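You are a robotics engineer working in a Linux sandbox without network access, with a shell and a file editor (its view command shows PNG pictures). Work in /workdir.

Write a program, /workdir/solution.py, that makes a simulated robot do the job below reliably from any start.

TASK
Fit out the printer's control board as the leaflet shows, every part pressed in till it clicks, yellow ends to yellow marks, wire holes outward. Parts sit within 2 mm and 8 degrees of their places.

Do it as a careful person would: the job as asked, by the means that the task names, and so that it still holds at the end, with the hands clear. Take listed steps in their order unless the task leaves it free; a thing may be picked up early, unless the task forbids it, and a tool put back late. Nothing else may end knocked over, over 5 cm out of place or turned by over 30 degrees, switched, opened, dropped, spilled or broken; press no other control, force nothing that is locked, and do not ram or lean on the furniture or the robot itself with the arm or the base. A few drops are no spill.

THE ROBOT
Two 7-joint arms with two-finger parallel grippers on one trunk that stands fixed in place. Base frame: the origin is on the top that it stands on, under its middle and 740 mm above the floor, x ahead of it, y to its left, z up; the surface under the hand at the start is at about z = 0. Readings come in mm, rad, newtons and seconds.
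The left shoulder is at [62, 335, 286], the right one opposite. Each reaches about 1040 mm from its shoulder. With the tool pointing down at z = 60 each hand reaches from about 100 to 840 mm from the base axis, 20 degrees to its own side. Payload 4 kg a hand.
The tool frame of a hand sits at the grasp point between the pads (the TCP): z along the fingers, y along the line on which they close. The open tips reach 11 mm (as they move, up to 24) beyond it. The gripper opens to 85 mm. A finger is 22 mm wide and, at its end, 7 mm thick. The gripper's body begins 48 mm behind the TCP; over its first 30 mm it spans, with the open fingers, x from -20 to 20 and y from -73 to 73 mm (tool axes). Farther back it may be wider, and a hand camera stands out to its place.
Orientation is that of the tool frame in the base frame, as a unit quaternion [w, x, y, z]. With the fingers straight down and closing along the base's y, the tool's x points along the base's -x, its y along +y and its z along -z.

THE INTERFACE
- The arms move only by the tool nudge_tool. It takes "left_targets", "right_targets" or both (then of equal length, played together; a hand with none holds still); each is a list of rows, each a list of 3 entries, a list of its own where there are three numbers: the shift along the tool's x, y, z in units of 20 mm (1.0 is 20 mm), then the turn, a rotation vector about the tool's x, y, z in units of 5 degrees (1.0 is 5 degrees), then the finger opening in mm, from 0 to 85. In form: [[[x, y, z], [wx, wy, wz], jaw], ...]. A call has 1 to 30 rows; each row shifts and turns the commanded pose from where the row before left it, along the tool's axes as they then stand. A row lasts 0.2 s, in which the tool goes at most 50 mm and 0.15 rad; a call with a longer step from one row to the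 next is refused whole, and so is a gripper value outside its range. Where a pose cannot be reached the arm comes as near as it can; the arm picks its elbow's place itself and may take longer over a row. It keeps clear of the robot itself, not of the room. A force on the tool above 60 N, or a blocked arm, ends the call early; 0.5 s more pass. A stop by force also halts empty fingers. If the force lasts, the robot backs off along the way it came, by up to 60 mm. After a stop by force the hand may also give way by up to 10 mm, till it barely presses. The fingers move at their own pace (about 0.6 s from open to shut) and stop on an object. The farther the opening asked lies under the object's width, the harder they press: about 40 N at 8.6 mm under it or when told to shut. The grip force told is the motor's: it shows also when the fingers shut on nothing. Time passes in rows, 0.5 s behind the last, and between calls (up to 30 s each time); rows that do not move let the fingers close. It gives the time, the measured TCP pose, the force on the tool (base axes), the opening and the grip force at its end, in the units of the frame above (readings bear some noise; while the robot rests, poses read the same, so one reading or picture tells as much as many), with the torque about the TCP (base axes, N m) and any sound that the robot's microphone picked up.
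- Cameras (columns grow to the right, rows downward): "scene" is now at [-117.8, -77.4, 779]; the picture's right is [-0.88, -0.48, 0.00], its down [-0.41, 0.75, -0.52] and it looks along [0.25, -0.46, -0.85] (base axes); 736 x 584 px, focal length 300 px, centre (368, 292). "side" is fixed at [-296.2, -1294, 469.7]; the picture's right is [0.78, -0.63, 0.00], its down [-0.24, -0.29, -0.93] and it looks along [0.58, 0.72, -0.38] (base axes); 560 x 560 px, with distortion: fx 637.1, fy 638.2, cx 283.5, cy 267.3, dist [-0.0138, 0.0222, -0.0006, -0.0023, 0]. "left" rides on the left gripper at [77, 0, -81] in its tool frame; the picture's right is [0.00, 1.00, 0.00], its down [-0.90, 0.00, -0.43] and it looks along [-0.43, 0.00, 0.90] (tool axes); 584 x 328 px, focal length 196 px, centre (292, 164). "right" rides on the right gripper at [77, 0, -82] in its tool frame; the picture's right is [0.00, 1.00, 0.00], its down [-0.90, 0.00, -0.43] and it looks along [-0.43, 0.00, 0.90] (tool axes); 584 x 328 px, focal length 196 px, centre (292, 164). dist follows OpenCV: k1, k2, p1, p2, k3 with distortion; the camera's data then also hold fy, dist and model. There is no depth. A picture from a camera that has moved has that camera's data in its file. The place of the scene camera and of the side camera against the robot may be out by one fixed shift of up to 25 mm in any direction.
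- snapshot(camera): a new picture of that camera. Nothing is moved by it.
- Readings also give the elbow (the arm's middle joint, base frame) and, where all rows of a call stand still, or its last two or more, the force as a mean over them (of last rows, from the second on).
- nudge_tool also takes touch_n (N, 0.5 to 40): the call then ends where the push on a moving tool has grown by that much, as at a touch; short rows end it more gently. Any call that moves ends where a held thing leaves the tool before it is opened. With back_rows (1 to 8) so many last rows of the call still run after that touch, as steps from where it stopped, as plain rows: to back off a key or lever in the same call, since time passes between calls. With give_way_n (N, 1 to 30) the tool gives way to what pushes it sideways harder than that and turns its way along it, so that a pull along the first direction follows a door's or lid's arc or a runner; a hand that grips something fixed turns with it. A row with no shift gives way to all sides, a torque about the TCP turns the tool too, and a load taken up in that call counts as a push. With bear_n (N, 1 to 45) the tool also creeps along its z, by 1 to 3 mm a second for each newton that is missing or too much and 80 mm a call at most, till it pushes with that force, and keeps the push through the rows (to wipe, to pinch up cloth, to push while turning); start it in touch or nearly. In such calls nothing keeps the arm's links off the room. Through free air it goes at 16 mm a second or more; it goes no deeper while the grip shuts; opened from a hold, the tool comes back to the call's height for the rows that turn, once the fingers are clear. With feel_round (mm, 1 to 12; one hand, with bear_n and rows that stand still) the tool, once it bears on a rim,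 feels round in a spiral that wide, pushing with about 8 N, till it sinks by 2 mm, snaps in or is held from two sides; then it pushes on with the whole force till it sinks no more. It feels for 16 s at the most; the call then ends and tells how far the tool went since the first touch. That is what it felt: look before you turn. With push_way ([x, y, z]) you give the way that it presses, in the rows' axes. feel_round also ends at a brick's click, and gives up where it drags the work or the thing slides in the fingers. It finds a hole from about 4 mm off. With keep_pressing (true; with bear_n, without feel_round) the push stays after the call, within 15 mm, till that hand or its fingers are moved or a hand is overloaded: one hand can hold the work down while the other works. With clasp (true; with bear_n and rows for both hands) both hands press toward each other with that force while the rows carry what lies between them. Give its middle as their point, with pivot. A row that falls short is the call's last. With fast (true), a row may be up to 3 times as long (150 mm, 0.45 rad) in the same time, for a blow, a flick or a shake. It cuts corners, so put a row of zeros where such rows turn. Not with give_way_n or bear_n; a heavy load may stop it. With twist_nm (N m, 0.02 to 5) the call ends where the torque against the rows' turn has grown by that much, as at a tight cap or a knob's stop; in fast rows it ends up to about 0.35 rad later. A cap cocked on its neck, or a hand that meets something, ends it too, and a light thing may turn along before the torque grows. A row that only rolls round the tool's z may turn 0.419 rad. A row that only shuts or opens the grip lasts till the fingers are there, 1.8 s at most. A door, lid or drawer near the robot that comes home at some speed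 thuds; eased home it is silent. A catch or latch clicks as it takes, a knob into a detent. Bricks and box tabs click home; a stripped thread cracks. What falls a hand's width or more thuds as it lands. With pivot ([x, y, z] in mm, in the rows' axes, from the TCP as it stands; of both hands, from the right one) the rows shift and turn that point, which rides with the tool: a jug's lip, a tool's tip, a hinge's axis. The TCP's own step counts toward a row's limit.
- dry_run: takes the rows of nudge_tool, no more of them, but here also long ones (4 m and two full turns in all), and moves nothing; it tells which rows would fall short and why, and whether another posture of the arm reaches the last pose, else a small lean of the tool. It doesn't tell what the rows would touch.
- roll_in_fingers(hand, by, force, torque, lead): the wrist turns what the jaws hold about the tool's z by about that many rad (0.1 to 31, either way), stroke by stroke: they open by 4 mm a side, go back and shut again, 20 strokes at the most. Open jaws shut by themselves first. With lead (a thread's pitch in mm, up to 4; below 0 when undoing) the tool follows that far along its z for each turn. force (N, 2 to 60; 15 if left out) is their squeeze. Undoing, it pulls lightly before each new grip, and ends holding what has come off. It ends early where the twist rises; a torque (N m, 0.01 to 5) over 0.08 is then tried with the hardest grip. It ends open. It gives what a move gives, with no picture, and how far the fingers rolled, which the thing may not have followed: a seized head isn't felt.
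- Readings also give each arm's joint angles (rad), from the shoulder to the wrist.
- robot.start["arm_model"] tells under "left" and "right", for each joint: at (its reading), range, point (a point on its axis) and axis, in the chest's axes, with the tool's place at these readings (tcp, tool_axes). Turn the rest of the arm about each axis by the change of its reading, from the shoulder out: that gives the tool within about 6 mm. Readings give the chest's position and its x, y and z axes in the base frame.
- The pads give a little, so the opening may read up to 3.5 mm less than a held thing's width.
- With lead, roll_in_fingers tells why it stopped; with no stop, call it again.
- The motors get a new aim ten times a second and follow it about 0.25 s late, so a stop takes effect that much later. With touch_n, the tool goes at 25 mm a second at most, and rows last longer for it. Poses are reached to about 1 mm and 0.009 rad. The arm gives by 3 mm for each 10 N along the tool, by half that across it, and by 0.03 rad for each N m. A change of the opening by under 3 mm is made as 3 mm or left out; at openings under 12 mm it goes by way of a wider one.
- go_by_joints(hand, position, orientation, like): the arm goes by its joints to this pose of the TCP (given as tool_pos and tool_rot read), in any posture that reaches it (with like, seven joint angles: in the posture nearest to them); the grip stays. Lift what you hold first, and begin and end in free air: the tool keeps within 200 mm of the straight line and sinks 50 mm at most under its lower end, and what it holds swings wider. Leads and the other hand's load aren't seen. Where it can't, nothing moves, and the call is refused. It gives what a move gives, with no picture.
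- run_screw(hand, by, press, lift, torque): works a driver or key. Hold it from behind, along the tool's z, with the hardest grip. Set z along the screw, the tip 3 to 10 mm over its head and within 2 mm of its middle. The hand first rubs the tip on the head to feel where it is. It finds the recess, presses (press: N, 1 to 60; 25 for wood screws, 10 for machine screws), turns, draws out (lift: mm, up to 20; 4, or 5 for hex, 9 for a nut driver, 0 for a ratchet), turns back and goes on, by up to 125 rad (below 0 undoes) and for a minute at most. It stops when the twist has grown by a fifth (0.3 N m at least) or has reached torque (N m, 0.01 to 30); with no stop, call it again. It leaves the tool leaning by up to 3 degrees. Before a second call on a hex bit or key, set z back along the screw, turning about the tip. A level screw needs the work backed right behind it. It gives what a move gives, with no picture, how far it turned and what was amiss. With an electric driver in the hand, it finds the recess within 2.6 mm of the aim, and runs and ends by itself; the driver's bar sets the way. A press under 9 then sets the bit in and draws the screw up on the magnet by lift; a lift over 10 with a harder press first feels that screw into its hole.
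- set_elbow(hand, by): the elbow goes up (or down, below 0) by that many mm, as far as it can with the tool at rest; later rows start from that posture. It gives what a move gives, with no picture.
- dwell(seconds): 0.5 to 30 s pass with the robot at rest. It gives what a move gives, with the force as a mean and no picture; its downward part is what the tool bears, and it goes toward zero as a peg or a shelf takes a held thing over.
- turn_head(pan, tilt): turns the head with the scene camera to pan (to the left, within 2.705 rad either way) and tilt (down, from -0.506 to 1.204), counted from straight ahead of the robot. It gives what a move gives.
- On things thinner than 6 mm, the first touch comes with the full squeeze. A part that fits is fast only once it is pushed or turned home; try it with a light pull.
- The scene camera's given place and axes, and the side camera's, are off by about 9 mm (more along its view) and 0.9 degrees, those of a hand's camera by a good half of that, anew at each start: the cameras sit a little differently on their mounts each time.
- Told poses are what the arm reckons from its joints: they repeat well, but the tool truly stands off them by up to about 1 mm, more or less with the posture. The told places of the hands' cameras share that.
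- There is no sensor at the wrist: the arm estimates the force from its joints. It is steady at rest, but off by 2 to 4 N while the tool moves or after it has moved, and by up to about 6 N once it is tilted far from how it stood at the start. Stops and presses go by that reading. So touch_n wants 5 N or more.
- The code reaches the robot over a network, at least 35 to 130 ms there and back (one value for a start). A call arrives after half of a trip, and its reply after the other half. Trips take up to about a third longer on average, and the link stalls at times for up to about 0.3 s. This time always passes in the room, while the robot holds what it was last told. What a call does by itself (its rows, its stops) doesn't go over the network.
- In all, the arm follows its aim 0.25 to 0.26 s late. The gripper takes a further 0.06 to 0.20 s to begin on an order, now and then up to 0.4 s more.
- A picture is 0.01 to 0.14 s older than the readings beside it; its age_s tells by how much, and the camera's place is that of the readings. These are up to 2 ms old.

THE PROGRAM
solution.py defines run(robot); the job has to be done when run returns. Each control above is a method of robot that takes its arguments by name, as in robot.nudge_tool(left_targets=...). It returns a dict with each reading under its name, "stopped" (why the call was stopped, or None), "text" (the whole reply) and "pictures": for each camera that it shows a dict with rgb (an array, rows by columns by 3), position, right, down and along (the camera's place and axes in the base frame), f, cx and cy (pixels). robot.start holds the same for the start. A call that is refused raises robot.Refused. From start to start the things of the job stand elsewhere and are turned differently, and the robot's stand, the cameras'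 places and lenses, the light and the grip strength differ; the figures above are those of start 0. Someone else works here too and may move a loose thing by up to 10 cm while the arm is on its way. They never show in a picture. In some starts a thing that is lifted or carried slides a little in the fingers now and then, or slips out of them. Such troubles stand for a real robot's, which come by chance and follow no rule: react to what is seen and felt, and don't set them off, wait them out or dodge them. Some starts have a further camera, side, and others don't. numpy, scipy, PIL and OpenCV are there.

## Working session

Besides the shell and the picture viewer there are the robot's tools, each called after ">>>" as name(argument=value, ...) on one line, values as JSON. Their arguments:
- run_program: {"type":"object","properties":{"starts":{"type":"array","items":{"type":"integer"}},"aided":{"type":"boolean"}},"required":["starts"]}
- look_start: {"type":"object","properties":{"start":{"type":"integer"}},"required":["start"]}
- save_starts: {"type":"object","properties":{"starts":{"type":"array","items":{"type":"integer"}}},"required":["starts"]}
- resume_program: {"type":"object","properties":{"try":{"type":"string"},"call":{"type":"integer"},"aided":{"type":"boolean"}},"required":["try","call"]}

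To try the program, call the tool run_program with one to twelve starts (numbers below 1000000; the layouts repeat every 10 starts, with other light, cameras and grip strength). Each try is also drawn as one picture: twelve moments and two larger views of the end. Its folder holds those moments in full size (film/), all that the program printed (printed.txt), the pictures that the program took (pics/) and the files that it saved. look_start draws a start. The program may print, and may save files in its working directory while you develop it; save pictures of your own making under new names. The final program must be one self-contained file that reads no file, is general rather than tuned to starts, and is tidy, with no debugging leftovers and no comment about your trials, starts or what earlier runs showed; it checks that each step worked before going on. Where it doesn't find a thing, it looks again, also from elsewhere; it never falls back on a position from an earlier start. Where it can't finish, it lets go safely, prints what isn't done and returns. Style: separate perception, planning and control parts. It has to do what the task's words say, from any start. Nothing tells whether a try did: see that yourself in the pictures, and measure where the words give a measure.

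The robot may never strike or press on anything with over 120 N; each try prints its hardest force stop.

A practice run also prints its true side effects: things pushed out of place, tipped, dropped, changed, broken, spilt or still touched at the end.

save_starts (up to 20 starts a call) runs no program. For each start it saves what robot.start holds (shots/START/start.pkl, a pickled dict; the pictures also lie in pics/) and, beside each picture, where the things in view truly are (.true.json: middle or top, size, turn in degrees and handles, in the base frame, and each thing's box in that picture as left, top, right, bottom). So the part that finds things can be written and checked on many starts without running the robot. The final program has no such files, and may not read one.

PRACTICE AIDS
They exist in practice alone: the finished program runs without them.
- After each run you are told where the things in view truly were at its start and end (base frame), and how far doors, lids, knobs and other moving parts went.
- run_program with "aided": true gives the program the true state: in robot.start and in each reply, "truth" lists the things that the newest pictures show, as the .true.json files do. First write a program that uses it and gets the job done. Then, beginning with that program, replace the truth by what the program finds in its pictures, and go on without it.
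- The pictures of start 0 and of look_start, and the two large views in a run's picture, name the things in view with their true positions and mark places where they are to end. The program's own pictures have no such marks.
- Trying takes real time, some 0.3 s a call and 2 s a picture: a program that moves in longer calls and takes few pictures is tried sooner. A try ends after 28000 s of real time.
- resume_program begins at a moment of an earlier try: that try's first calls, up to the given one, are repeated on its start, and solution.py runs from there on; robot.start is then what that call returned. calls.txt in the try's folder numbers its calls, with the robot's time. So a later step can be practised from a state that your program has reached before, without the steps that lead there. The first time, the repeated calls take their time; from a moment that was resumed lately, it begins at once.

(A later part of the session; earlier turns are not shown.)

View /workdir/pics/m.png

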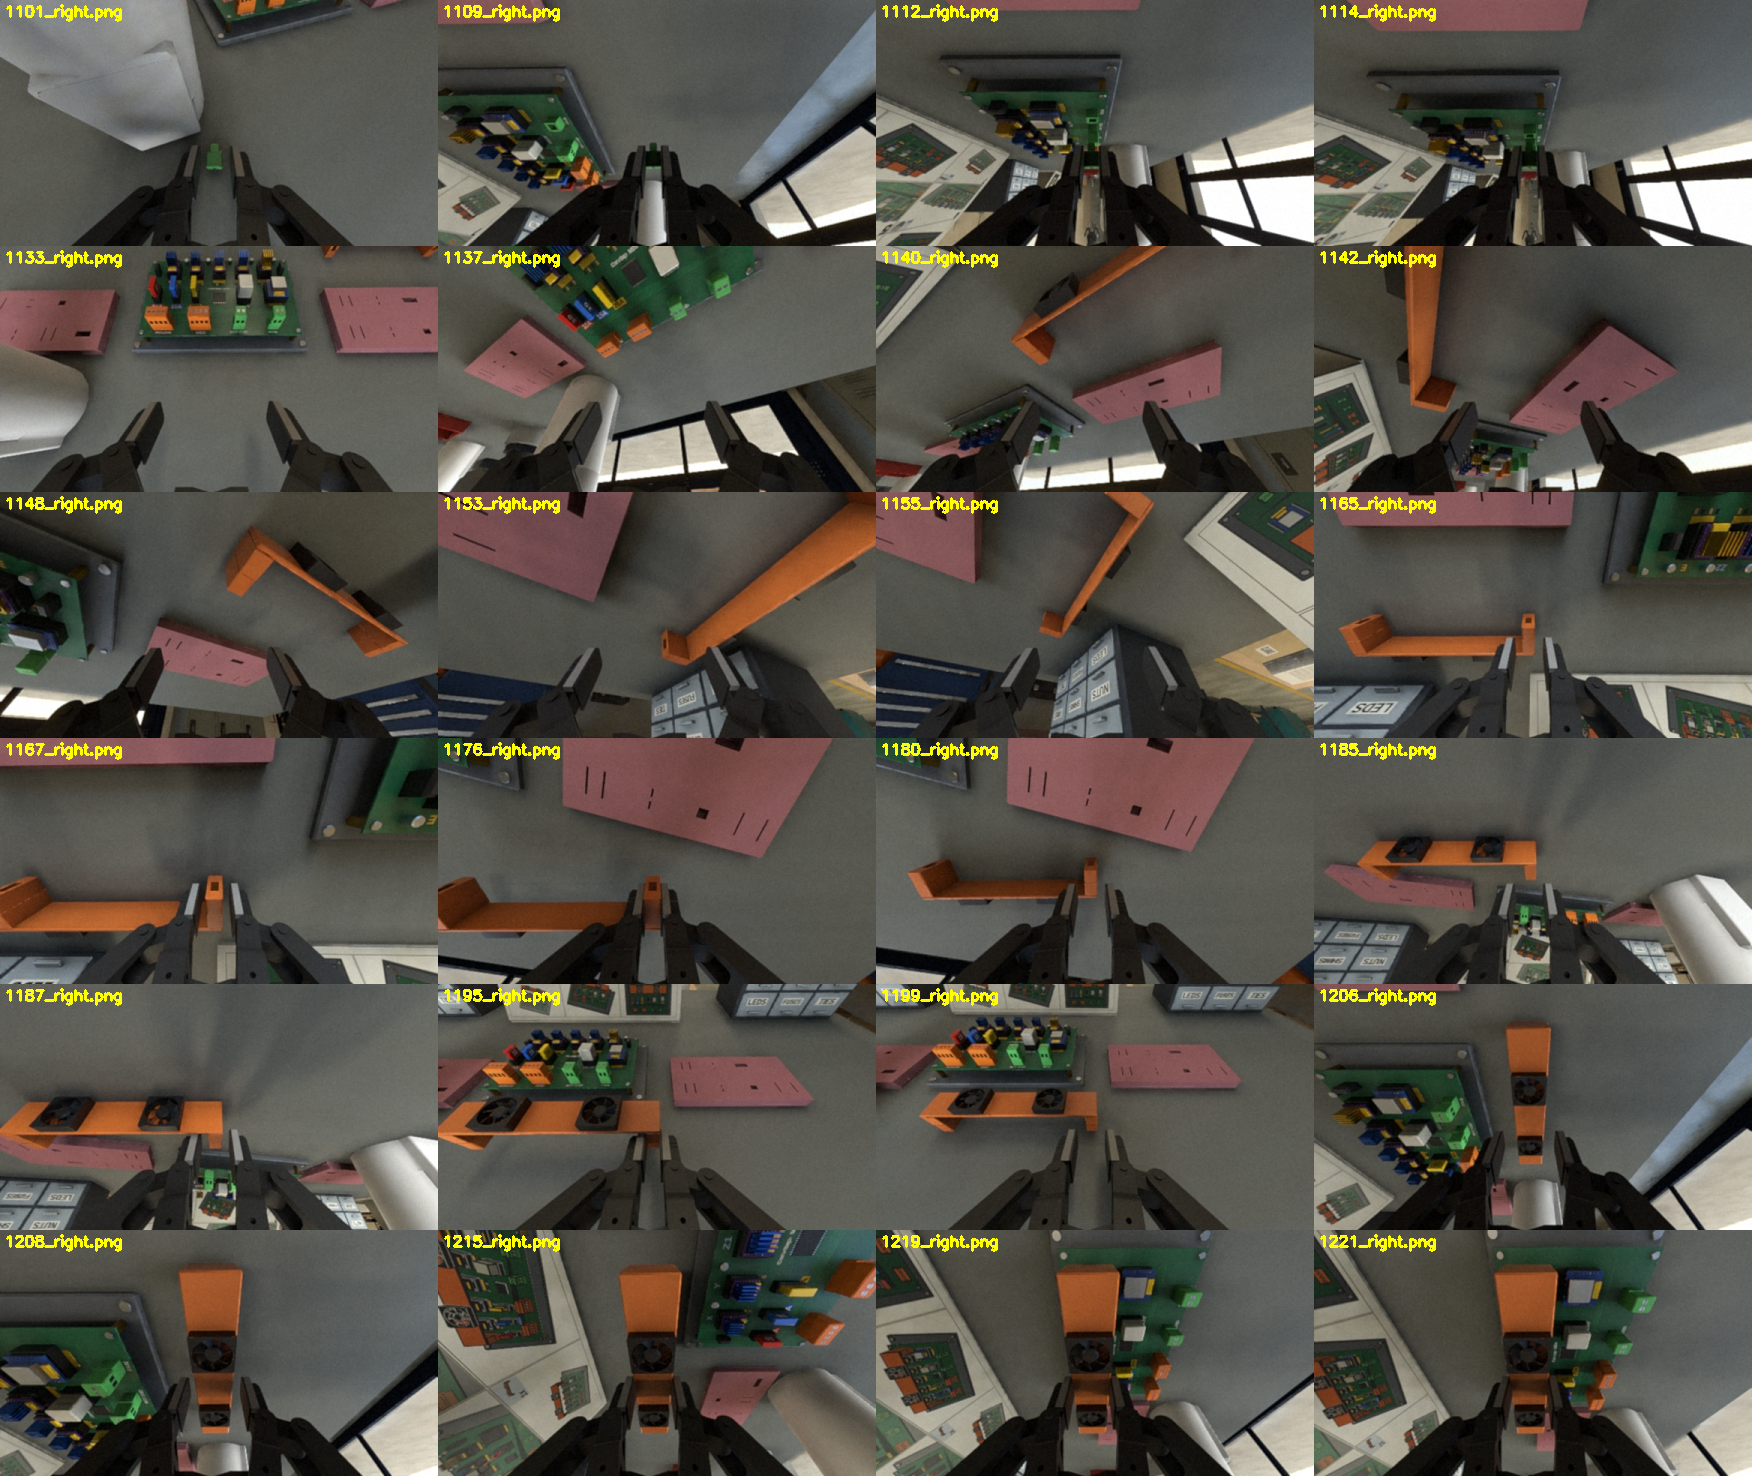

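```bash
cd /workdir; python3 - <<'E'
import cv2,numpy as np
def c(s,n,box,k):
    im=cv2.imread(f'runs/042_start{s}/pics/{n}_right.png')
    x0,y0,x1,y1=box
    im=cv2.resize(im[y0:y1,x0:x1],(800,480),interpolation=cv2.INTER_CUBIC)
    im=np.clip(im.astype(float)*k,0,255).astype(np.uint8)
    cv2.putText(im,f'{s}/{n}',(4,18),0,0.6,(0,255,255),2);return im
a=[c(135,1133,(170,0,420,150),1.4),c(135,1206,(0,90,300,270),1.5),c(131,1011,(260,0,460,120),1.2),c(131,1014,(200,60,400,180),1.3)]
cv2.imwrite('pics/m.png',np.vstack([np.hstack(a[:2]),np.hstack(a[2:])]))
E
cat runs/042_start131/printed.txt
```

```text
All parts are fitted.
```

View /workdir/pics/m.png

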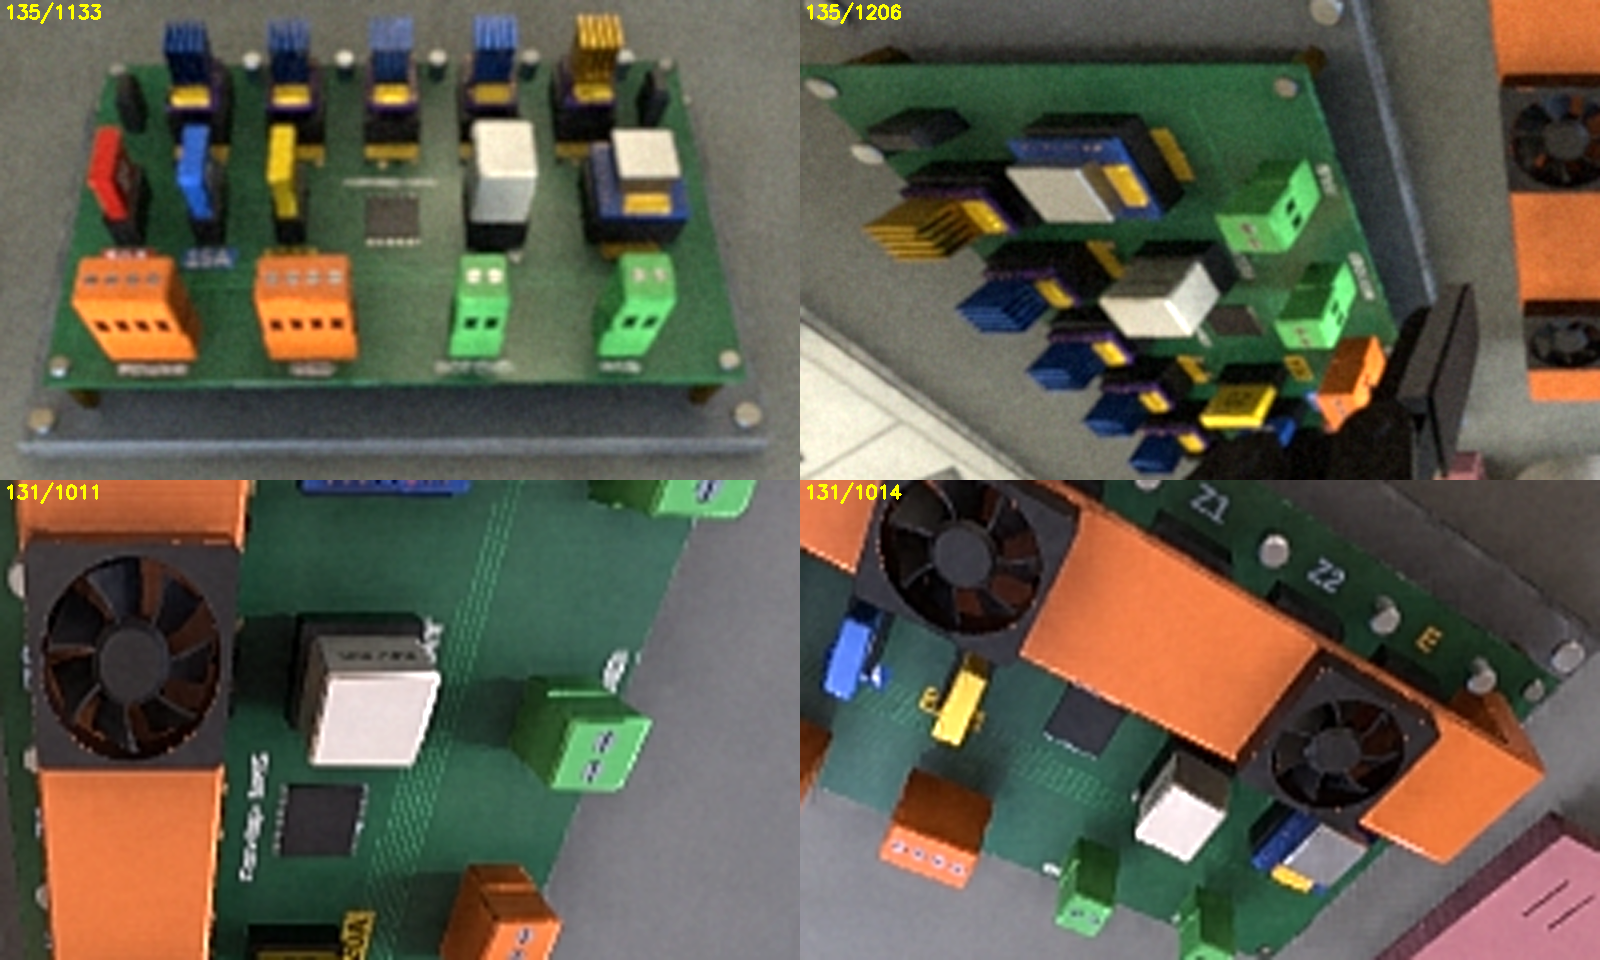

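```bash
cd /workdir; grep -n -i -E "\bopen\(|pickle|imwrite|imread|truth|debug|TODO|trial|earlier run|start [0-9]|layout|/workdir|sys\.path|import " solution.py | head -40; echo; grep -n "print(" solution.py; echo; sed -n 1,60p solution.py; grep -n -E "^# (=|-){3,}|^# [A-Z]" solution.py | head -60
```

```text
6:import contextlib
7:import functools
8:import itertools
9:from dataclasses import dataclass, field, replace
11:import cv2
12:import numpy as np
13:from scipy import ndimage
14:from scipy.linalg import block_diag
15:from scipy.optimize import least_squares
16:from scipy.spatial import ConvexHull
17:from scipy.spatial.transform import Rotation

3137:                    print(f'{part.seat.label}: the {part.kind.name} does not sit rightly')
3446:                print(f'{seat.label}: {trouble}')
3524:        print('Not fitted: ' + ', '.join(undone) if undone else 'All parts are fitted.')
3532:        print(f'Stopped: {trouble}')

"""Fits out the printer's control board: drivers, fuses, relay, radio, terminal blocks, fan bridge.

Parts of the program, in order: geometry, shapes of the things, perception, planning, control.
Lengths are in mm. A pose is a 4x4 matrix; a part's own z points up when it sits on the board.
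"""
import contextlib
import functools
import itertools
from dataclasses import dataclass, field, replace

import cv2
import numpy as np
from scipy import ndimage
from scipy.linalg import block_diag
from scipy.optimize import least_squares
from scipy.spatial import ConvexHull
from scipy.spatial.transform import Rotation

# ======================================================================================
# Geometry
# ======================================================================================

EX, EY, EZ = np.eye(3)


def pose(rot=None, pos=(0, 0, 0)):
    out = np.eye(4)
    if rot is not None:
        out[:3, :3] = rot
    out[:3, 3] = pos
    return out


def shift(x, y=None, z=None):
    return pose(pos=x if y is None else (x, y, z))


def turn(axis, degrees):
    return pose(Rotation.from_rotvec(np.asarray(axis, float) * np.radians(degrees)).as_matrix())


def inverse(t):
    return pose(t[:3, :3].T, -t[:3, :3].T @ t[:3, 3])


def apply(t, points):
    return np.asarray(points) @ t[:3, :3].T + t[:3, 3]


def twist(v):
    """The pose of a small motion: a shift, then a rotation vector."""
    return pose(Rotation.from_rotvec(v[3:]).as_matrix(), v[:3])


def untwist(t):
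    return np.r_[t[:3, 3], Rotation.from_matrix(t[:3, :3]).as_rotvec()]


def apart(a, b):
    """Distance in mm and angle in degrees between two poses."""
19:# ======================================================================================
20:# Geometry
21:# ======================================================================================
97:# ======================================================================================
98:# Shapes of the things
99:# ======================================================================================
101:# Colour against the bench top's grey, least and most brightness, most white sheen.
417:# ======================================================================================
418:# Perception: drawing shapes and fitting them to pictures
419:# ======================================================================================
753:# ======================================================================================
754:# Perception: the bench top, the furniture, the holders and the board
755:# ======================================================================================
983:# ======================================================================================
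984:# Perception: the parts
985:# ======================================================================================
1365:# ======================================================================================
1366:# Planning: the arms, the room they move in, and ways through it
1367:# ======================================================================================
1811:# ======================================================================================
1812:# Planning: grasps
1813:# ======================================================================================
1942:# ======================================================================================
1943:# Planning: moves that take a part from where it lies to its seat
1944:# ======================================================================================
2405:# ======================================================================================
2406:# Planning: where to look from
2407:# ======================================================================================
2506:# ======================================================================================
2507:# Control: moving an arm
2508:# ======================================================================================
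2811:# ======================================================================================
2812:# Control: looking over the bench
2813:# ======================================================================================
3164:# ======================================================================================
3165:# Control: picking, laying down and pressing in
3166:# ======================================================================================
3421:# ======================================================================================
3422:# The job
3423:# ======================================================================================
```

>>> run_program(starts=[142,143,144,145,146,147,148,149,150,151,152,153])

```text
start 142: the program ran to its end; ended at 2956 s after 1458 calls; force stops 0; side effects: none; picture: runs/043_start142/film.png
truly, at the start (base frame, mm): stepper driver middle [373.0, -98.0, 7.0], turned 26.0 degrees; stepper driver middle [372.0, -69.0, 7.0], turned -14.0 degrees; stepper driver middle [130.0, -297.0, 11.0], turned -73.0 degrees; stepper driver middle [345.0, -282.0, 11.0], turned -130.0 degrees; extruder driver middle [126.0, 142.0, 7.0], turned 161.0 degrees; blade fuse middle [148.0, -395.0, 3.0], turned 29.0 degrees; blade fuse middle [127.0, -42.0, 3.0], turned -173.0 degrees; blade fuse middle [96.0, -395.0, 3.0], turned 143.0 degrees; wide terminal block middle [98.0, -122.0, 7.0], turned 68.0 degrees; wide terminal block middle [450.0, -563.0, 7.0], turned -34.0 degrees; narrow terminal block middle [389.0, -181.0, 6.0], turned 104.0 degrees; narrow terminal block middle [355.0, -655.0, 6.0], turned 152.0 degrees; plug-in relay middle [133.0, -190.0, 8.0], turned 79.0 degrees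; radio module middle [160.0, -656.0, 8.0], turned 46.0 degrees; fan bridge middle [333.0, -499.0, 20.0], turned -90.0 degrees; leaflet middle [555.0, -187.0, 133.0], turned -100.0 degrees
truly, at the end (base frame, mm): stepper driver middle [281.0, -280.0, 40.0], turned -90.0 degrees; stepper driver middle [281.0, -310.0, 40.0], turned -90.0 degrees; stepper driver middle [281.0, -220.0, 40.0], turned -91.0 degrees; stepper driver middle [281.0, -250.0, 40.0], turned -91.0 degrees; extruder driver middle [281.0, -340.0, 40.0], turned -90.0 degrees; blade fuse middle [241.0, -202.0, 38.0], turned 90.0 degrees; blade fuse middle [241.0, -226.0, 38.0], turned 90.0 degrees; blade fuse middle [241.0, -250.0, 38.0], turned 90.0 degrees; wide terminal block middle [197.0, -258.0, 39.0], turned -90.0 degrees; wide terminal block middle [450.0, -563.0, 7.0], turned -34.0 degrees; narrow terminal block middle [197.0, -302.0, 39.0], turned -91.0 degrees; narrow terminal block middle [197.0, -342.0, 39.0], turned -89.0 degrees; plug-in relay middle [239.0, -310.0, 39.0], turned -88.0 degrees; radio module middle [241.0, -350.0, 36.0], turned -90.0 degrees; fan bridge middle [281.0, -280.0, 46.0], turned 90.0 degrees; fan duct middle [305.0, 770.0, 7.0], turned -90.0 degrees
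POWER: no grasp was found for the wide terminal block
POWER: no grasp was found for the wide terminal block
POWER: no grasp was found for the wide terminal block
POWER: no grasp was found for the wide terminal block
POWER: no grasp was found for the wide terminal block
POWER: no grasp was found for the wide terminal block
POWER: no grasp was found for the wide terminal block
POWER: no grasp was found for the wide terminal block
POWER: no grasp was found for the wide terminal block
POWER: no grasp was found for the wide terminal block
FANS: no grasp was found for the fan bridge
FANS: no grasp was found for the fan bridge
FANS: no grasp was found for the fan bridge
Not fitted: POWER (wide terminal block)

start 143: the program ran to its end; ended at 2201 s after 1139 calls; force stops 0; side effects: none; picture: runs/043_start143/film.png
truly, at the start (base frame, mm): stepper driver middle [65.0, -97.0, 7.0], turned 60.0 degrees; stepper driver middle [399.0, -196.0, 7.0], turned 65.0 degrees; stepper driver middle [349.0, -132.0, 11.0], turned 84.0 degrees; stepper driver middle [78.0, -144.0, 11.0], turned 159.0 degrees; extruder driver middle [100.0, 106.0, 7.0], turned -18.0 degrees; blade fuse middle [361.0, -349.0, 3.0], turned 127.0 degrees; blade fuse middle [337.0, -35.0, 3.0], turned 133.0 degrees; blade fuse middle [75.0, -422.0, 3.0], turned -148.0 degrees; wide terminal block middle [222.0, -58.0, 10.0], turned 151.0 degrees; wide terminal block middle [299.0, -343.0, 7.0], turned -35.0 degrees; narrow terminal block middle [387.0, 7.0, 6.0], turned -88.0 degrees; narrow terminal block middle [354.0, -287.0, 6.0], turned -6.0 degrees; plug-in relay middle [106.0, -208.0, 8.0], turned 90.0 degrees; radio module middle [62.0, -198.0, 8.0], turned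 -70.0 degrees; fan bridge middle [319.0, -482.0, 16.0], turned 89.0 degrees; thing middle [524.0, -620.0, 83.0], turned 90.0 degrees
truly, at the end (base frame, mm): stepper driver middle [281.0, -180.0, 40.0], turned -90.0 degrees; stepper driver middle [281.0, -210.0, 40.0], turned -90.0 degrees; stepper driver middle [281.0, -150.0, 40.0], turned -89.0 degrees; stepper driver middle [281.0, -120.0, 40.0], turned -90.0 degrees; extruder driver middle [281.0, -240.0, 40.0], turned -90.0 degrees; blade fuse middle [241.0, -102.0, 38.0], turned 90.0 degrees; blade fuse middle [241.0, -126.0, 38.0], turned 90.0 degrees; blade fuse middle [241.0, -150.0, 38.0], turned 90.0 degrees; wide terminal block middle [197.0, -158.0, 39.0], turned -90.0 degrees; wide terminal block middle [197.0, -114.0, 39.0], turned -90.0 degrees; narrow terminal block middle [197.0, -242.0, 39.0], turned -90.0 degrees; narrow terminal block middle [197.0, -202.0, 39.0], turned -90.0 degrees; plug-in relay middle [239.0, -210.0, 39.0], turned 91.0 degrees; radio module middle [241.0, -250.0, 36.0], turned -90.0 degrees; fan bridge middle [281.0, -180.0, 46.0], turned 90.0 degrees
Y: the left hand lost its part
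FAN: the right hand lost its part
BED: the right hand lost its part
FANS: the right hand lost its part
All parts are fitted.

start 144: the program ran to its end; ended at 2005 s after 1091 calls; force stops 0; side effects: none; picture: runs/043_start144/film.png
truly, at the start (base frame, mm): stepper driver middle [185.0, -63.0, 13.0], turned 72.0 degrees; stepper driver middle [289.0, 10.0, 7.0], turned 148.0 degrees; stepper driver middle [81.0, -32.0, 11.0], turned 149.0 degrees; stepper driver middle [316.0, -261.0, 15.0], turned 115.0 degrees; extruder driver middle [312.0, 124.0, 7.0], turned -70.0 degrees; blade fuse middle [351.0, -561.0, 3.0], turned -81.0 degrees; blade fuse middle [373.0, 136.0, 3.0], turned -115.0 degrees; blade fuse middle [220.0, -543.0, 3.0], turned -169.0 degrees; wide terminal block middle [360.0, -193.0, 7.0], turned -138.0 degrees; wide terminal block middle [172.0, -570.0, 7.0], turned 66.0 degrees; narrow terminal block middle [321.0, 200.0, 6.0], turned 175.0 degrees; narrow terminal block middle [362.0, -291.0, 6.0], turned 155.0 degrees; plug-in relay middle [103.0, 136.0, 8.0], turned -55.0 degrees; radio module middle [140.0, -112.0, 8.0], turned -90.0 degrees; fan bridge middle [360.0, -428.0, 16.0], turned 75.0 degrees; leaflet middle [498.0, -106.0, 133.0], turned -91.0 degrees
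truly, at the end (base frame, mm): stepper driver middle [281.0, -210.0, 40.0], turned -89.0 degrees; stepper driver middle [281.0, -150.0, 40.0], turned -90.0 degrees; stepper driver middle [281.0, -120.0, 40.0], turned -91.0 degrees; stepper driver middle [281.0, -180.0, 40.0], turned -90.0 degrees; extruder driver middle [281.0, -240.0, 40.0], turned -90.0 degrees; blade fuse middle [241.0, -126.0, 38.0], turned 90.0 degrees; blade fuse middle [241.0, -150.0, 38.0], turned 90.0 degrees; wide terminal block middle [197.0, -158.0, 39.0], turned -90.0 degrees; wide terminal block middle [197.0, -114.0, 39.0], turned -90.0 degrees; narrow terminal block middle [197.0, -202.0, 39.0], turned -90.0 degrees; narrow terminal block middle [197.0, -242.0, 39.0], turned -89.0 degrees; plug-in relay middle [239.0, -210.0, 39.0], turned 90.0 degrees; radio module middle [241.0, -250.0, 36.0], turned -89.0 degrees; fan bridge middle [281.0, -180.0, 46.0], turned -90.0 degrees; broken fan middle [305.0, 600.0, 8.0], turned -102.0 degrees
Z1: the stepper driver no longer lies as it was seen
All parts are fitted.

start 145: the program ran to its end; ended at 1729 s after 1005 calls; force stops 0; side effects: none; picture: runs/043_start145/film.png
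truly, at the start (base frame, mm): stepper driver middle [88.0, -97.0, 7.0], turned -170.0 degrees; stepper driver middle [141.0, -421.0, 15.0], turned 41.0 degrees; stepper driver middle [62.0, -581.0, 11.0], turned 127.0 degrees; stepper driver middle [39.0, -777.0, 11.0], turned -99.0 degrees; extruder driver middle [-13.0, -227.0, 7.0], turned 139.0 degrees; blade fuse middle [277.0, -384.0, 3.0], turned 17.0 degrees; blade fuse middle [27.0, -169.0, 3.0], turned 122.0 degrees; blade fuse middle [28.0, -821.0, 3.0], turned 142.0 degrees; wide terminal block middle [306.0, -585.0, 7.0], turned -86.0 degrees; wide terminal block middle [74.0, -702.0, 7.0], turned -127.0 degrees; narrow terminal block middle [-16.0, -365.0, 6.0], turned -20.0 degrees; narrow terminal block middle [269.0, -791.0, 6.0], turned 111.0 degrees; plug-in relay middle [320.0, -398.0, 8.0], turned 175.0 degrees; radio module middle [57.0, -513.0, 8.0], turned -116.0 degrees; fan bridge middle [320.0, -797.0, 16.0], turned 90.0 degrees; thing middle [505.0, -70.0, 83.0], turned 90.0 degrees
truly, at the end (base frame, mm): stepper driver middle [231.0, -530.0, 40.0], turned -90.0 degrees; stepper driver middle [231.0, -560.0, 40.0], turned -89.0 degrees; stepper driver middle [231.0, -500.0, 40.0], turned -91.0 degrees; extruder driver middle [231.0, -590.0, 40.0], turned -90.0 degrees; blade fuse middle [191.0, -452.0, 38.0], turned -90.0 degrees; blade fuse middle [191.0, -476.0, 38.0], turned -90.0 degrees; blade fuse middle [191.0, -500.0, 38.0], turned -90.0 degrees; wide terminal block middle [147.0, -508.0, 39.0], turned -90.0 degrees; wide terminal block middle [147.0, -464.0, 39.0], turned -90.0 degrees; narrow terminal block middle [147.0, -592.0, 39.0], turned -90.0 degrees; narrow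 terminal block middle [147.0, -552.0, 39.0], turned -90.0 degrees; plug-in relay middle [189.0, -560.0, 39.0], turned -90.0 degrees; radio module middle [191.0, -600.0, 36.0], turned -90.0 degrees; fan bridge middle [231.0, -530.0, 46.0], turned 90.0 degrees; parts holder middle [170.0, -770.0, 7.0], turned -90.0 degrees
Z1: the stepper driver no longer lies as it was seen
All parts are fitted.

start 146: the program ran to its end; ended at 1680 s after 960 calls; force stops 0; side effects: none; picture: runs/043_start146/film.png
truly, at the start (base frame, mm): stepper driver middle [239.0, -309.0, 7.0], turned 153.0 degrees; stepper driver middle [53.0, -410.0, 7.0], turned 51.0 degrees; stepper driver middle [52.0, -470.0, 11.0], turned 41.0 degrees; stepper driver middle [346.0, -506.0, 11.0], turned -74.0 degrees; extruder driver middle [272.0, -255.0, 7.0], turned -98.0 degrees; blade fuse middle [63.0, -521.0, 3.0], turned 17.0 degrees; blade fuse middle [306.0, -630.0, 3.0], turned 50.0 degrees; blade fuse middle [203.0, -652.0, 6.0], turned -70.0 degrees; wide terminal block middle [299.0, -418.0, 7.0], turned 137.0 degrees; wide terminal block middle [40.0, -746.0, 7.0], turned -100.0 degrees; narrow terminal block middle [4.0, -570.0, 6.0], turned -2.0 degrees; narrow terminal block middle [19.0, -667.0, 6.0], turned -91.0 degrees; plug-in relay middle [279.0, -490.0, 8.0], turned -84.0 degrees; radio module middle [270.0, -584.0, 12.0], turned 165.0 degrees; fan bridge middle [320.0, -752.0, 16.0], turned -85.0 degrees; thing middle [505.0, -70.0, 83.0], turned 90.0 degrees
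truly, at the end (base frame, mm): stepper driver middle [231.0, -560.0, 40.0], turned -90.0 degrees; stepper driver middle [231.0, -470.0, 40.0], turned -90.0 degrees; stepper driver middle [231.0, -500.0, 40.0], turned -90.0 degrees; stepper driver middle [231.0, -530.0, 40.0], turned -90.0 degrees; extruder driver middle [231.0, -590.0, 40.0], turned -90.0 degrees; blade fuse middle [191.0, -452.0, 38.0], turned -90.0 degrees; blade fuse middle [191.0, -476.0, 38.0], turned -90.0 degrees; blade fuse middle [191.0, -500.0, 38.0], turned -90.0 degrees; wide terminal block middle [147.0, -508.0, 39.0], turned -89.0 degrees; wide terminal block middle [147.0, -464.0, 39.0], turned -90.0 degrees; narrow terminal block middle [147.0, -592.0, 39.0], turned -90.0 degrees; narrow terminal block middle [147.0, -552.0, 39.0], turned -89.0 degrees; plug-in relay middle [189.0, -560.0, 39.0], turned -90.0 degrees; radio module middle [191.0, -600.0, 36.0], turned -90.0 degrees; fan bridge middle [231.0, -530.0, 46.0], turned 90.0 degrees; parts holder middle [170.0, -770.0, 7.0], turned -90.0 degrees
All parts are fitted.

start 147: the program ran to its end; ended at 1980 s after 1060 calls; force stops 0; side effects: none; picture: runs/043_start147/film.png
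truly, at the start (base frame, mm): stepper driver middle [106.0, 161.0, 7.0], turned -85.0 degrees; stepper driver middle [398.0, 41.0, 7.0], turned 85.0 degrees; stepper driver middle [326.0, -113.0, 11.0], turned 131.0 degrees; stepper driver middle [439.0, -415.0, 11.0], turned -122.0 degrees; extruder driver middle [109.0, 2.0, 7.0], turned 119.0 degrees; blade fuse middle [299.0, -465.0, 3.0], turned 92.0 degrees; blade fuse middle [147.0, -167.0, 3.0], turned -135.0 degrees; blade fuse middle [375.0, -451.0, 3.0], turned 93.0 degrees; wide terminal block middle [395.0, -123.0, 7.0], turned -136.0 degrees; wide terminal block middle [105.0, -210.0, 7.0], turned 154.0 degrees; narrow terminal block middle [329.0, 102.0, 6.0], turned -55.0 degrees; narrow terminal block middle [355.0, -174.0, 6.0], turned -107.0 degrees; plug-in relay middle [93.0, 45.0, 8.0], turned -19.0 degrees; radio module middle [389.0, -334.0, 8.0], turned -31.0 degrees; fan bridge middle [43.0, -482.0, 16.0], turned -93.0 degrees; leaflet middle [549.0, -145.0, 133.0], turned -96.0 degrees
truly, at the end (base frame, mm): stepper driver middle [281.0, -210.0, 40.0], turned -90.0 degrees; stepper driver middle [281.0, -180.0, 40.0], turned -89.0 degrees; stepper driver middle [281.0, -150.0, 41.0], turned -90.0 degrees; stepper driver middle [281.0, -120.0, 40.0], turned -90.0 degrees; extruder driver middle [281.0, -240.0, 40.0], turned -91.0 degrees; blade fuse middle [241.0, -102.0, 38.0], turned 90.0 degrees; blade fuse middle [241.0, -126.0, 38.0], turned 90.0 degrees; blade fuse middle [241.0, -150.0, 38.0], turned 90.0 degrees; wide terminal block middle [197.0, -114.0, 39.0], turned -90.0 degrees; wide terminal block middle [197.0, -158.0, 39.0], turned -89.0 degrees; narrow terminal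 block middle [197.0, -202.0, 39.0], turned -90.0 degrees; narrow terminal block middle [197.0, -242.0, 39.0], turned -90.0 degrees; plug-in relay middle [239.0, -210.0, 39.0], turned 90.0 degrees; radio module middle [241.0, -250.0, 36.0], turned -90.0 degrees; fan bridge middle [281.0, -180.0, 46.0], turned -90.0 degrees
All parts are fitted.

start 148: the program ran to its end; ended at 3545 s after 1801 calls; force stops 0; side effects: none; picture: runs/043_start148/film.png
truly, at the start (base frame, mm): stepper driver middle [355.0, -41.0, 7.0], turned 164.0 degrees; stepper driver middle [134.0, -71.0, 7.0], turned 16.0 degrees; stepper driver middle [207.0, -310.0, 11.0], turned -170.0 degrees; stepper driver middle [117.0, -147.0, 11.0], turned -22.0 degrees; extruder driver middle [112.0, -222.0, 7.0], turned -85.0 degrees; blade fuse middle [380.0, -485.0, 3.0], turned 90.0 degrees; blade fuse middle [303.0, -69.0, 11.0], turned 176.0 degrees; blade fuse middle [350.0, -167.0, 3.0], turned 79.0 degrees; wide terminal block middle [405.0, -190.0, 7.0], turned -110.0 degrees; wide terminal block middle [396.0, -340.0, 7.0], turned -104.0 degrees; narrow terminal block middle [129.0, -265.0, 6.0], turned -10.0 degrees; narrow terminal block middle [141.0, -385.0, 6.0], turned -74.0 degrees; plug-in relay middle [131.0, 171.0, 8.0], turned 29.0 degrees; radio module middle [337.0, -287.0, 8.0], turned 90.0 degrees; fan bridge middle [307.0, -430.0, 20.0], turned -85.0 degrees; thing middle [525.0, -620.0, 83.0], turned 90.0 degrees
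truly, at the end (base frame, mm): stepper driver middle [281.0, -210.0, 40.0], turned -90.0 degrees; stepper driver middle [281.0, -180.0, 40.0], turned -89.0 degrees; stepper driver middle [281.0, -150.0, 40.0], turned -90.0 degrees; stepper driver middle [281.0, -120.0, 40.0], turned -91.0 degrees; extruder driver middle [281.0, -240.0, 40.0], turned -91.0 degrees; blade fuse middle [241.0, -102.0, 38.0], turned 90.0 degrees; blade fuse middle [241.0, -126.0, 38.0], turned 90.0 degrees; blade fuse middle [241.0, -150.0, 38.0], turned 90.0 degrees; wide terminal block middle [197.0, -158.0, 39.0], turned -90.0 degrees; wide terminal block middle [197.0, -114.0, 39.0], turned -91.0 degrees; narrow terminal block middle [197.0, -242.0, 39.0], turned -90.0 degrees; narrow terminal block middle [197.0, -202.0, 39.0], turned -90.0 degrees; plug-in relay middle [239.0, -210.0, 39.0], turned -90.0 degrees; radio module middle [241.0, -250.0, 36.0], turned -90.0 degrees; fan bridge middle [281.0, -180.0, 46.0], turned 90.0 degrees; new fan middle [205.0, 600.0, 8.0], turned -82.0 degrees
E: the extruder driver did not click in
E: the right hand lost its part
E: the right hand lost its part
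Y: the stepper driver did not click in
RADIO: the radio module did not click in
RADIO: the radio module did not click in
HOT END: the left hand lost its part
All parts are fitted.

start 149: the program ran to its end; ended at 2033 s after 1108 calls; force stops 0; side effects: none; picture: runs/043_start149/film.png
truly, at the start (base frame, mm): stepper driver middle [336.0, -83.0, 7.0], turned -161.0 degrees; stepper driver middle [395.0, -118.0, 11.0], turned 44.0 degrees; stepper driver middle [329.0, -255.0, 11.0], turned -117.0 degrees; extruder driver middle [151.0, -114.0, 7.0], turned 76.0 degrees; blade fuse middle [347.0, 13.0, 3.0], turned 165.0 degrees; blade fuse middle [44.0, -252.0, 3.0], turned -162.0 degrees; wide terminal block middle [334.0, 141.0, 7.0], turned -4.0 degrees; wide terminal block middle [385.0, -252.0, 7.0], turned 122.0 degrees; narrow terminal block middle [306.0, 75.0, 6.0], turned 87.0 degrees; narrow terminal block middle [358.0, -185.0, 6.0], turned 154.0 degrees; plug-in relay middle [141.0, 207.0, 8.0], turned 74.0 degrees; radio module middle [243.0, -350.0, 16.0], turned 89.0 degrees; fan bridge middle [371.0, -547.0, 16.0], turned -72.0 degrees; thing middle [554.0, 280.0, 83.0], turned 90.0 degrees; thing middle [525.0, -620.0, 83.0], turned 90.0 degrees; leaflet middle [541.0, -163.0, 133.0], turned -94.0 degrees
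truly, at the end (base frame, mm): stepper driver middle [281.0, -180.0, 40.0], turned -90.0 degrees; stepper driver middle [281.0, -210.0, 40.0], turned -91.0 degrees; stepper driver middle [281.0, -150.0, 40.0], turned -90.0 degrees; stepper driver middle [281.0, -120.0, 40.0], turned -91.0 degrees; extruder driver middle [281.0, -240.0, 40.0], turned -90.0 degrees; blade fuse middle [241.0, -126.0, 38.0], turned 90.0 degrees; blade fuse middle [241.0, -150.0, 38.0], turned 90.0 degrees; wide terminal block middle [197.0, -114.0, 39.0], turned -90.0 degrees; wide terminal block middle [197.0, -158.0, 39.0], turned -90.0 degrees; narrow terminal block middle [197.0, -202.0, 39.0], turned -89.0 degrees; narrow terminal block middle [197.0, -242.0, 39.0], turned -90.0 degrees; plug-in relay middle [239.0, -210.0, 39.0], turned 90.0 degrees; radio module middle [241.0, -250.0, 36.0], turned -90.0 degrees; fan bridge middle [281.0, -180.0, 46.0], turned -90.0 degrees; broken fan middle [305.0, 600.0, 8.0], turned -102.0 degrees
X: the stepper driver did not click in
All parts are fitted.

start 150: the program ran to its end; ended at 1660 s after 982 calls; force stops 0; side effects: none; picture: runs/043_start150/film.png
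truly, at the start (base frame, mm): stepper driver middle [417.0, -192.0, 7.0], turned 49.0 degrees; stepper driver middle [424.0, -365.0, 7.0], turned 24.0 degrees; stepper driver middle [408.0, -408.0, 11.0], turned 83.0 degrees; stepper driver middle [322.0, -328.0, 11.0], turned 50.0 degrees; extruder driver middle [333.0, -113.0, 7.0], turned -85.0 degrees; blade fuse middle [375.0, -690.0, 3.0], turned 108.0 degrees; blade fuse middle [358.0, -498.0, 3.0], turned -17.0 degrees; blade fuse middle [182.0, -902.0, 3.0], turned -89.0 degrees; wide terminal block middle [367.0, -305.0, 7.0], turned -101.0 degrees; wide terminal block middle [89.0, -889.0, 7.0], turned 110.0 degrees; narrow terminal block middle [114.0, -608.0, 6.0], turned 147.0 degrees; narrow terminal block middle [347.0, -608.0, 6.0], turned 30.0 degrees; plug-in relay middle [92.0, -133.0, 8.0], turned -164.0 degrees; radio module middle [46.0, -510.0, 8.0], turned 140.0 degrees; fan bridge middle [383.0, -822.0, 16.0], turned -95.0 degrees; thing middle [555.0, -20.0, 83.0], turned 90.0 degrees
truly, at the end (base frame, mm): stepper driver middle [281.0, -420.0, 40.0], turned -90.0 degrees; stepper driver middle [281.0, -480.0, 40.0], turned -90.0 degrees; stepper driver middle [281.0, -450.0, 40.0], turned -90.0 degrees; stepper driver middle [281.0, -510.0, 40.0], turned -90.0 degrees; extruder driver middle [281.0, -540.0, 40.0], turned -90.0 degrees; blade fuse middle [241.0, -402.0, 38.0], turned -90.0 degrees; blade fuse middle [241.0, -426.0, 38.0], turned -90.0 degrees; blade fuse middle [241.0, -450.0, 38.0], turned -90.0 degrees; wide terminal block middle [197.0, -458.0, 39.0], turned -91.0 degrees; wide terminal block middle [197.0, -414.0, 39.0], turned -90.0 degrees; narrow terminal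 block middle [197.0, -502.0, 39.0], turned -90.0 degrees; narrow terminal block middle [197.0, -542.0, 39.0], turned -91.0 degrees; plug-in relay middle [239.0, -510.0, 39.0], turned -90.0 degrees; radio module middle [241.0, -550.0, 36.0], turned -90.0 degrees; fan bridge middle [281.0, -480.0, 46.0], turned 90.0 degrees; parts holder middle [220.0, -720.0, 7.0], turned -90.0 degrees
Y: the right hand lost its part
All parts are fitted.

start 151: the program ran to its end; ended at 2141 s after 1200 calls; force stops 0; side effects: none; picture: runs/043_start151/film.png
truly, at the start (base frame, mm): stepper driver middle [218.0, -186.0, 7.0], turned -101.0 degrees; stepper driver middle [55.0, -91.0, 7.0], turned 119.0 degrees; stepper driver middle [431.0, -814.0, 11.0], turned -129.0 degrees; stepper driver middle [19.0, -624.0, 11.0], turned -20.0 degrees; extruder driver middle [345.0, -246.0, 7.0], turned 77.0 degrees; blade fuse middle [342.0, -751.0, 3.0], turned -54.0 degrees; blade fuse middle [256.0, -383.0, 3.0], turned 179.0 degrees; blade fuse middle [261.0, -810.0, 3.0], turned -93.0 degrees; wide terminal block middle [32.0, -414.0, 7.0], turned 93.0 degrees; wide terminal block middle [112.0, -662.0, 7.0], turned -99.0 degrees; narrow terminal block middle [5.0, -539.0, 6.0], turned 94.0 degrees; narrow terminal block middle [366.0, -820.0, 6.0], turned 19.0 degrees; plug-in relay middle [349.0, -496.0, 8.0], turned -48.0 degrees; radio module middle [46.0, -569.0, 8.0], turned 148.0 degrees; fan bridge middle [328.0, -625.0, 16.0], turned -87.0 degrees; thing middle [505.0, -70.0, 83.0], turned 90.0 degrees
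truly, at the end (base frame, mm): stepper driver middle [231.0, -500.0, 40.0], turned -90.0 degrees; stepper driver middle [231.0, -560.0, 40.0], turned -90.0 degrees; stepper driver middle [231.0, -470.0, 40.0], turned -90.0 degrees; stepper driver middle [231.0, -530.0, 40.0], turned -90.0 degrees; extruder driver middle [231.0, -590.0, 40.0], turned -90.0 degrees; blade fuse middle [191.0, -452.0, 38.0], turned -90.0 degrees; blade fuse middle [191.0, -476.0, 38.0], turned -90.0 degrees; blade fuse middle [191.0, -500.0, 38.0], turned -90.0 degrees; wide terminal block middle [147.0, -464.0, 39.0], turned -91.0 degrees; wide terminal block middle [147.0, -508.0, 39.0], turned -90.0 degrees; narrow terminal block middle [147.0, -552.0, 39.0], turned -89.0 degrees; narrow terminal block middle [147.0, -592.0, 39.0], turned -90.0 degrees; plug-in relay middle [189.0, -560.0, 39.0], turned -90.0 degrees; radio module middle [191.0, -600.0, 36.0], turned -91.0 degrees; fan bridge middle [231.0, -530.0, 46.0], turned 90.0 degrees; parts holder middle [170.0, -770.0, 7.0], turned -90.0 degrees
RELAY: the relay did not click in
FAN: the right hand lost its part
FAN: the right hand lost its part
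All parts are fitted.

start 152: the program ran to its end; ended at 2450 s after 1237 calls; force stops 0; side effects: project/x4 was pushed out of place; head leaflet was pushed out of place; picture: runs/043_start152/film.png
truly, at the start (base frame, mm): stepper driver middle [373.0, -98.0, 7.0], turned 26.0 degrees; stepper driver middle [372.0, -69.0, 7.0], turned -14.0 degrees; stepper driver middle [130.0, -297.0, 11.0], turned -73.0 degrees; stepper driver middle [345.0, -282.0, 11.0], turned -130.0 degrees; extruder driver middle [126.0, 142.0, 7.0], turned 161.0 degrees; blade fuse middle [148.0, -395.0, 3.0], turned 29.0 degrees; blade fuse middle [127.0, -42.0, 3.0], turned -173.0 degrees; blade fuse middle [96.0, -395.0, 3.0], turned 143.0 degrees; wide terminal block middle [98.0, -122.0, 7.0], turned 68.0 degrees; wide terminal block middle [450.0, -563.0, 7.0], turned -34.0 degrees; narrow terminal block middle [389.0, -181.0, 6.0], turned 104.0 degrees; narrow terminal block middle [355.0, -655.0, 6.0], turned 152.0 degrees; plug-in relay middle [133.0, -190.0, 8.0], turned 79.0 degrees; radio module middle [160.0, -656.0, 8.0], turned 46.0 degrees; fan bridge middle [333.0, -499.0, 20.0], turned -90.0 degrees; leaflet middle [555.0, -187.0, 133.0], turned -100.0 degrees
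truly, at the end (base frame, mm): stepper driver middle [281.0, -310.0, 40.0], turned -91.0 degrees; stepper driver middle [281.0, -250.0, 40.0], turned -90.0 degrees; stepper driver middle [281.0, -220.0, 40.0], turned -90.0 degrees; stepper driver middle [281.0, -280.0, 40.0], turned -90.0 degrees; extruder driver middle [281.0, -340.0, 40.0], turned -90.0 degrees; blade fuse middle [241.0, -202.0, 38.0], turned 90.0 degrees; blade fuse middle [241.0, -226.0, 38.0], turned 90.0 degrees; blade fuse middle [241.0, -250.0, 38.0], turned 90.0 degrees; wide terminal block middle [197.0, -214.0, 39.0], turned -90.0 degrees; wide terminal block middle [197.0, -258.0, 39.0], turned -90.0 degrees; narrow terminal block middle [197.0, -342.0, 39.0], turned -90.0 degrees; narrow terminal block middle [197.0, -302.0, 39.0], turned -90.0 degrees; plug-in relay middle [239.0, -310.0, 39.0], turned 90.0 degrees; radio module middle [241.0, -350.0, 37.0], turned -90.0 degrees; fan bridge middle [281.0, -280.0, 46.0], turned 90.0 degrees; fan duct middle [305.0, 770.0, 7.0], turned -90.0 degrees
Z1: the right hand lost its part
Z1: the right hand lost its part
RELAY: the right hand lost its part
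RADIO: the right hand lost its part
All parts are fitted.

start 153: the program ran to its end; ended at 2045 s after 1073 calls; force stops 0; side effects: none; picture: runs/043_start153/film.png
truly, at the start (base frame, mm): stepper driver middle [65.0, -97.0, 7.0], turned 60.0 degrees; stepper driver middle [399.0, -196.0, 7.0], turned 65.0 degrees; stepper driver middle [349.0, -132.0, 11.0], turned 84.0 degrees; stepper driver middle [78.0, -144.0, 11.0], turned 159.0 degrees; extruder driver middle [100.0, 106.0, 7.0], turned -18.0 degrees; blade fuse middle [361.0, -349.0, 3.0], turned 127.0 degrees; blade fuse middle [337.0, -35.0, 3.0], turned 133.0 degrees; wide terminal block middle [222.0, -58.0, 10.0], turned 151.0 degrees; wide terminal block middle [299.0, -343.0, 7.0], turned -35.0 degrees; narrow terminal block middle [387.0, 7.0, 6.0], turned -88.0 degrees; narrow terminal block middle [354.0, -287.0, 6.0], turned -6.0 degrees; plug-in relay middle [106.0, -208.0, 8.0], turned 90.0 degrees; radio module middle [62.0, -198.0, 8.0], turned -70.0 degrees; fan bridge middle [319.0, -482.0, 16.0], turned 89.0 degrees; thing middle [524.0, -620.0, 83.0], turned 90.0 degrees; leaflet middle [538.0, -89.0, 133.0], turned -85.0 degrees
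truly, at the end (base frame, mm): stepper driver middle [281.0, -150.0, 40.0], turned -91.0 degrees; stepper driver middle [281.0, -210.0, 40.0], turned -90.0 degrees; stepper driver middle [281.0, -180.0, 40.0], turned -90.0 degrees; stepper driver middle [281.0, -120.0, 40.0], turned -90.0 degrees; extruder driver middle [281.0, -240.0, 40.0], turned -90.0 degrees; blade fuse middle [241.0, -102.0, 38.0], turned 90.0 degrees; blade fuse middle [241.0, -126.0, 38.0], turned 90.0 degrees; blade fuse middle [241.0, -150.0, 38.0], turned 90.0 degrees; wide terminal block middle [197.0, -114.0, 39.0], turned -90.0 degrees; wide terminal block middle [197.0, -158.0, 39.0], turned -90.0 degrees; narrow terminal block middle [197.0, -202.0, 39.0], turned -89.0 degrees; narrow terminal block middle [197.0, -242.0, 39.0], turned -89.0 degrees; plug-in relay middle [239.0, -210.0, 39.0], turned 90.0 degrees; radio module middle [241.0, -250.0, 37.0], turned -90.0 degrees; fan bridge middle [281.0, -180.0, 46.0], turned -90.0 degrees
All parts are fitted.
```

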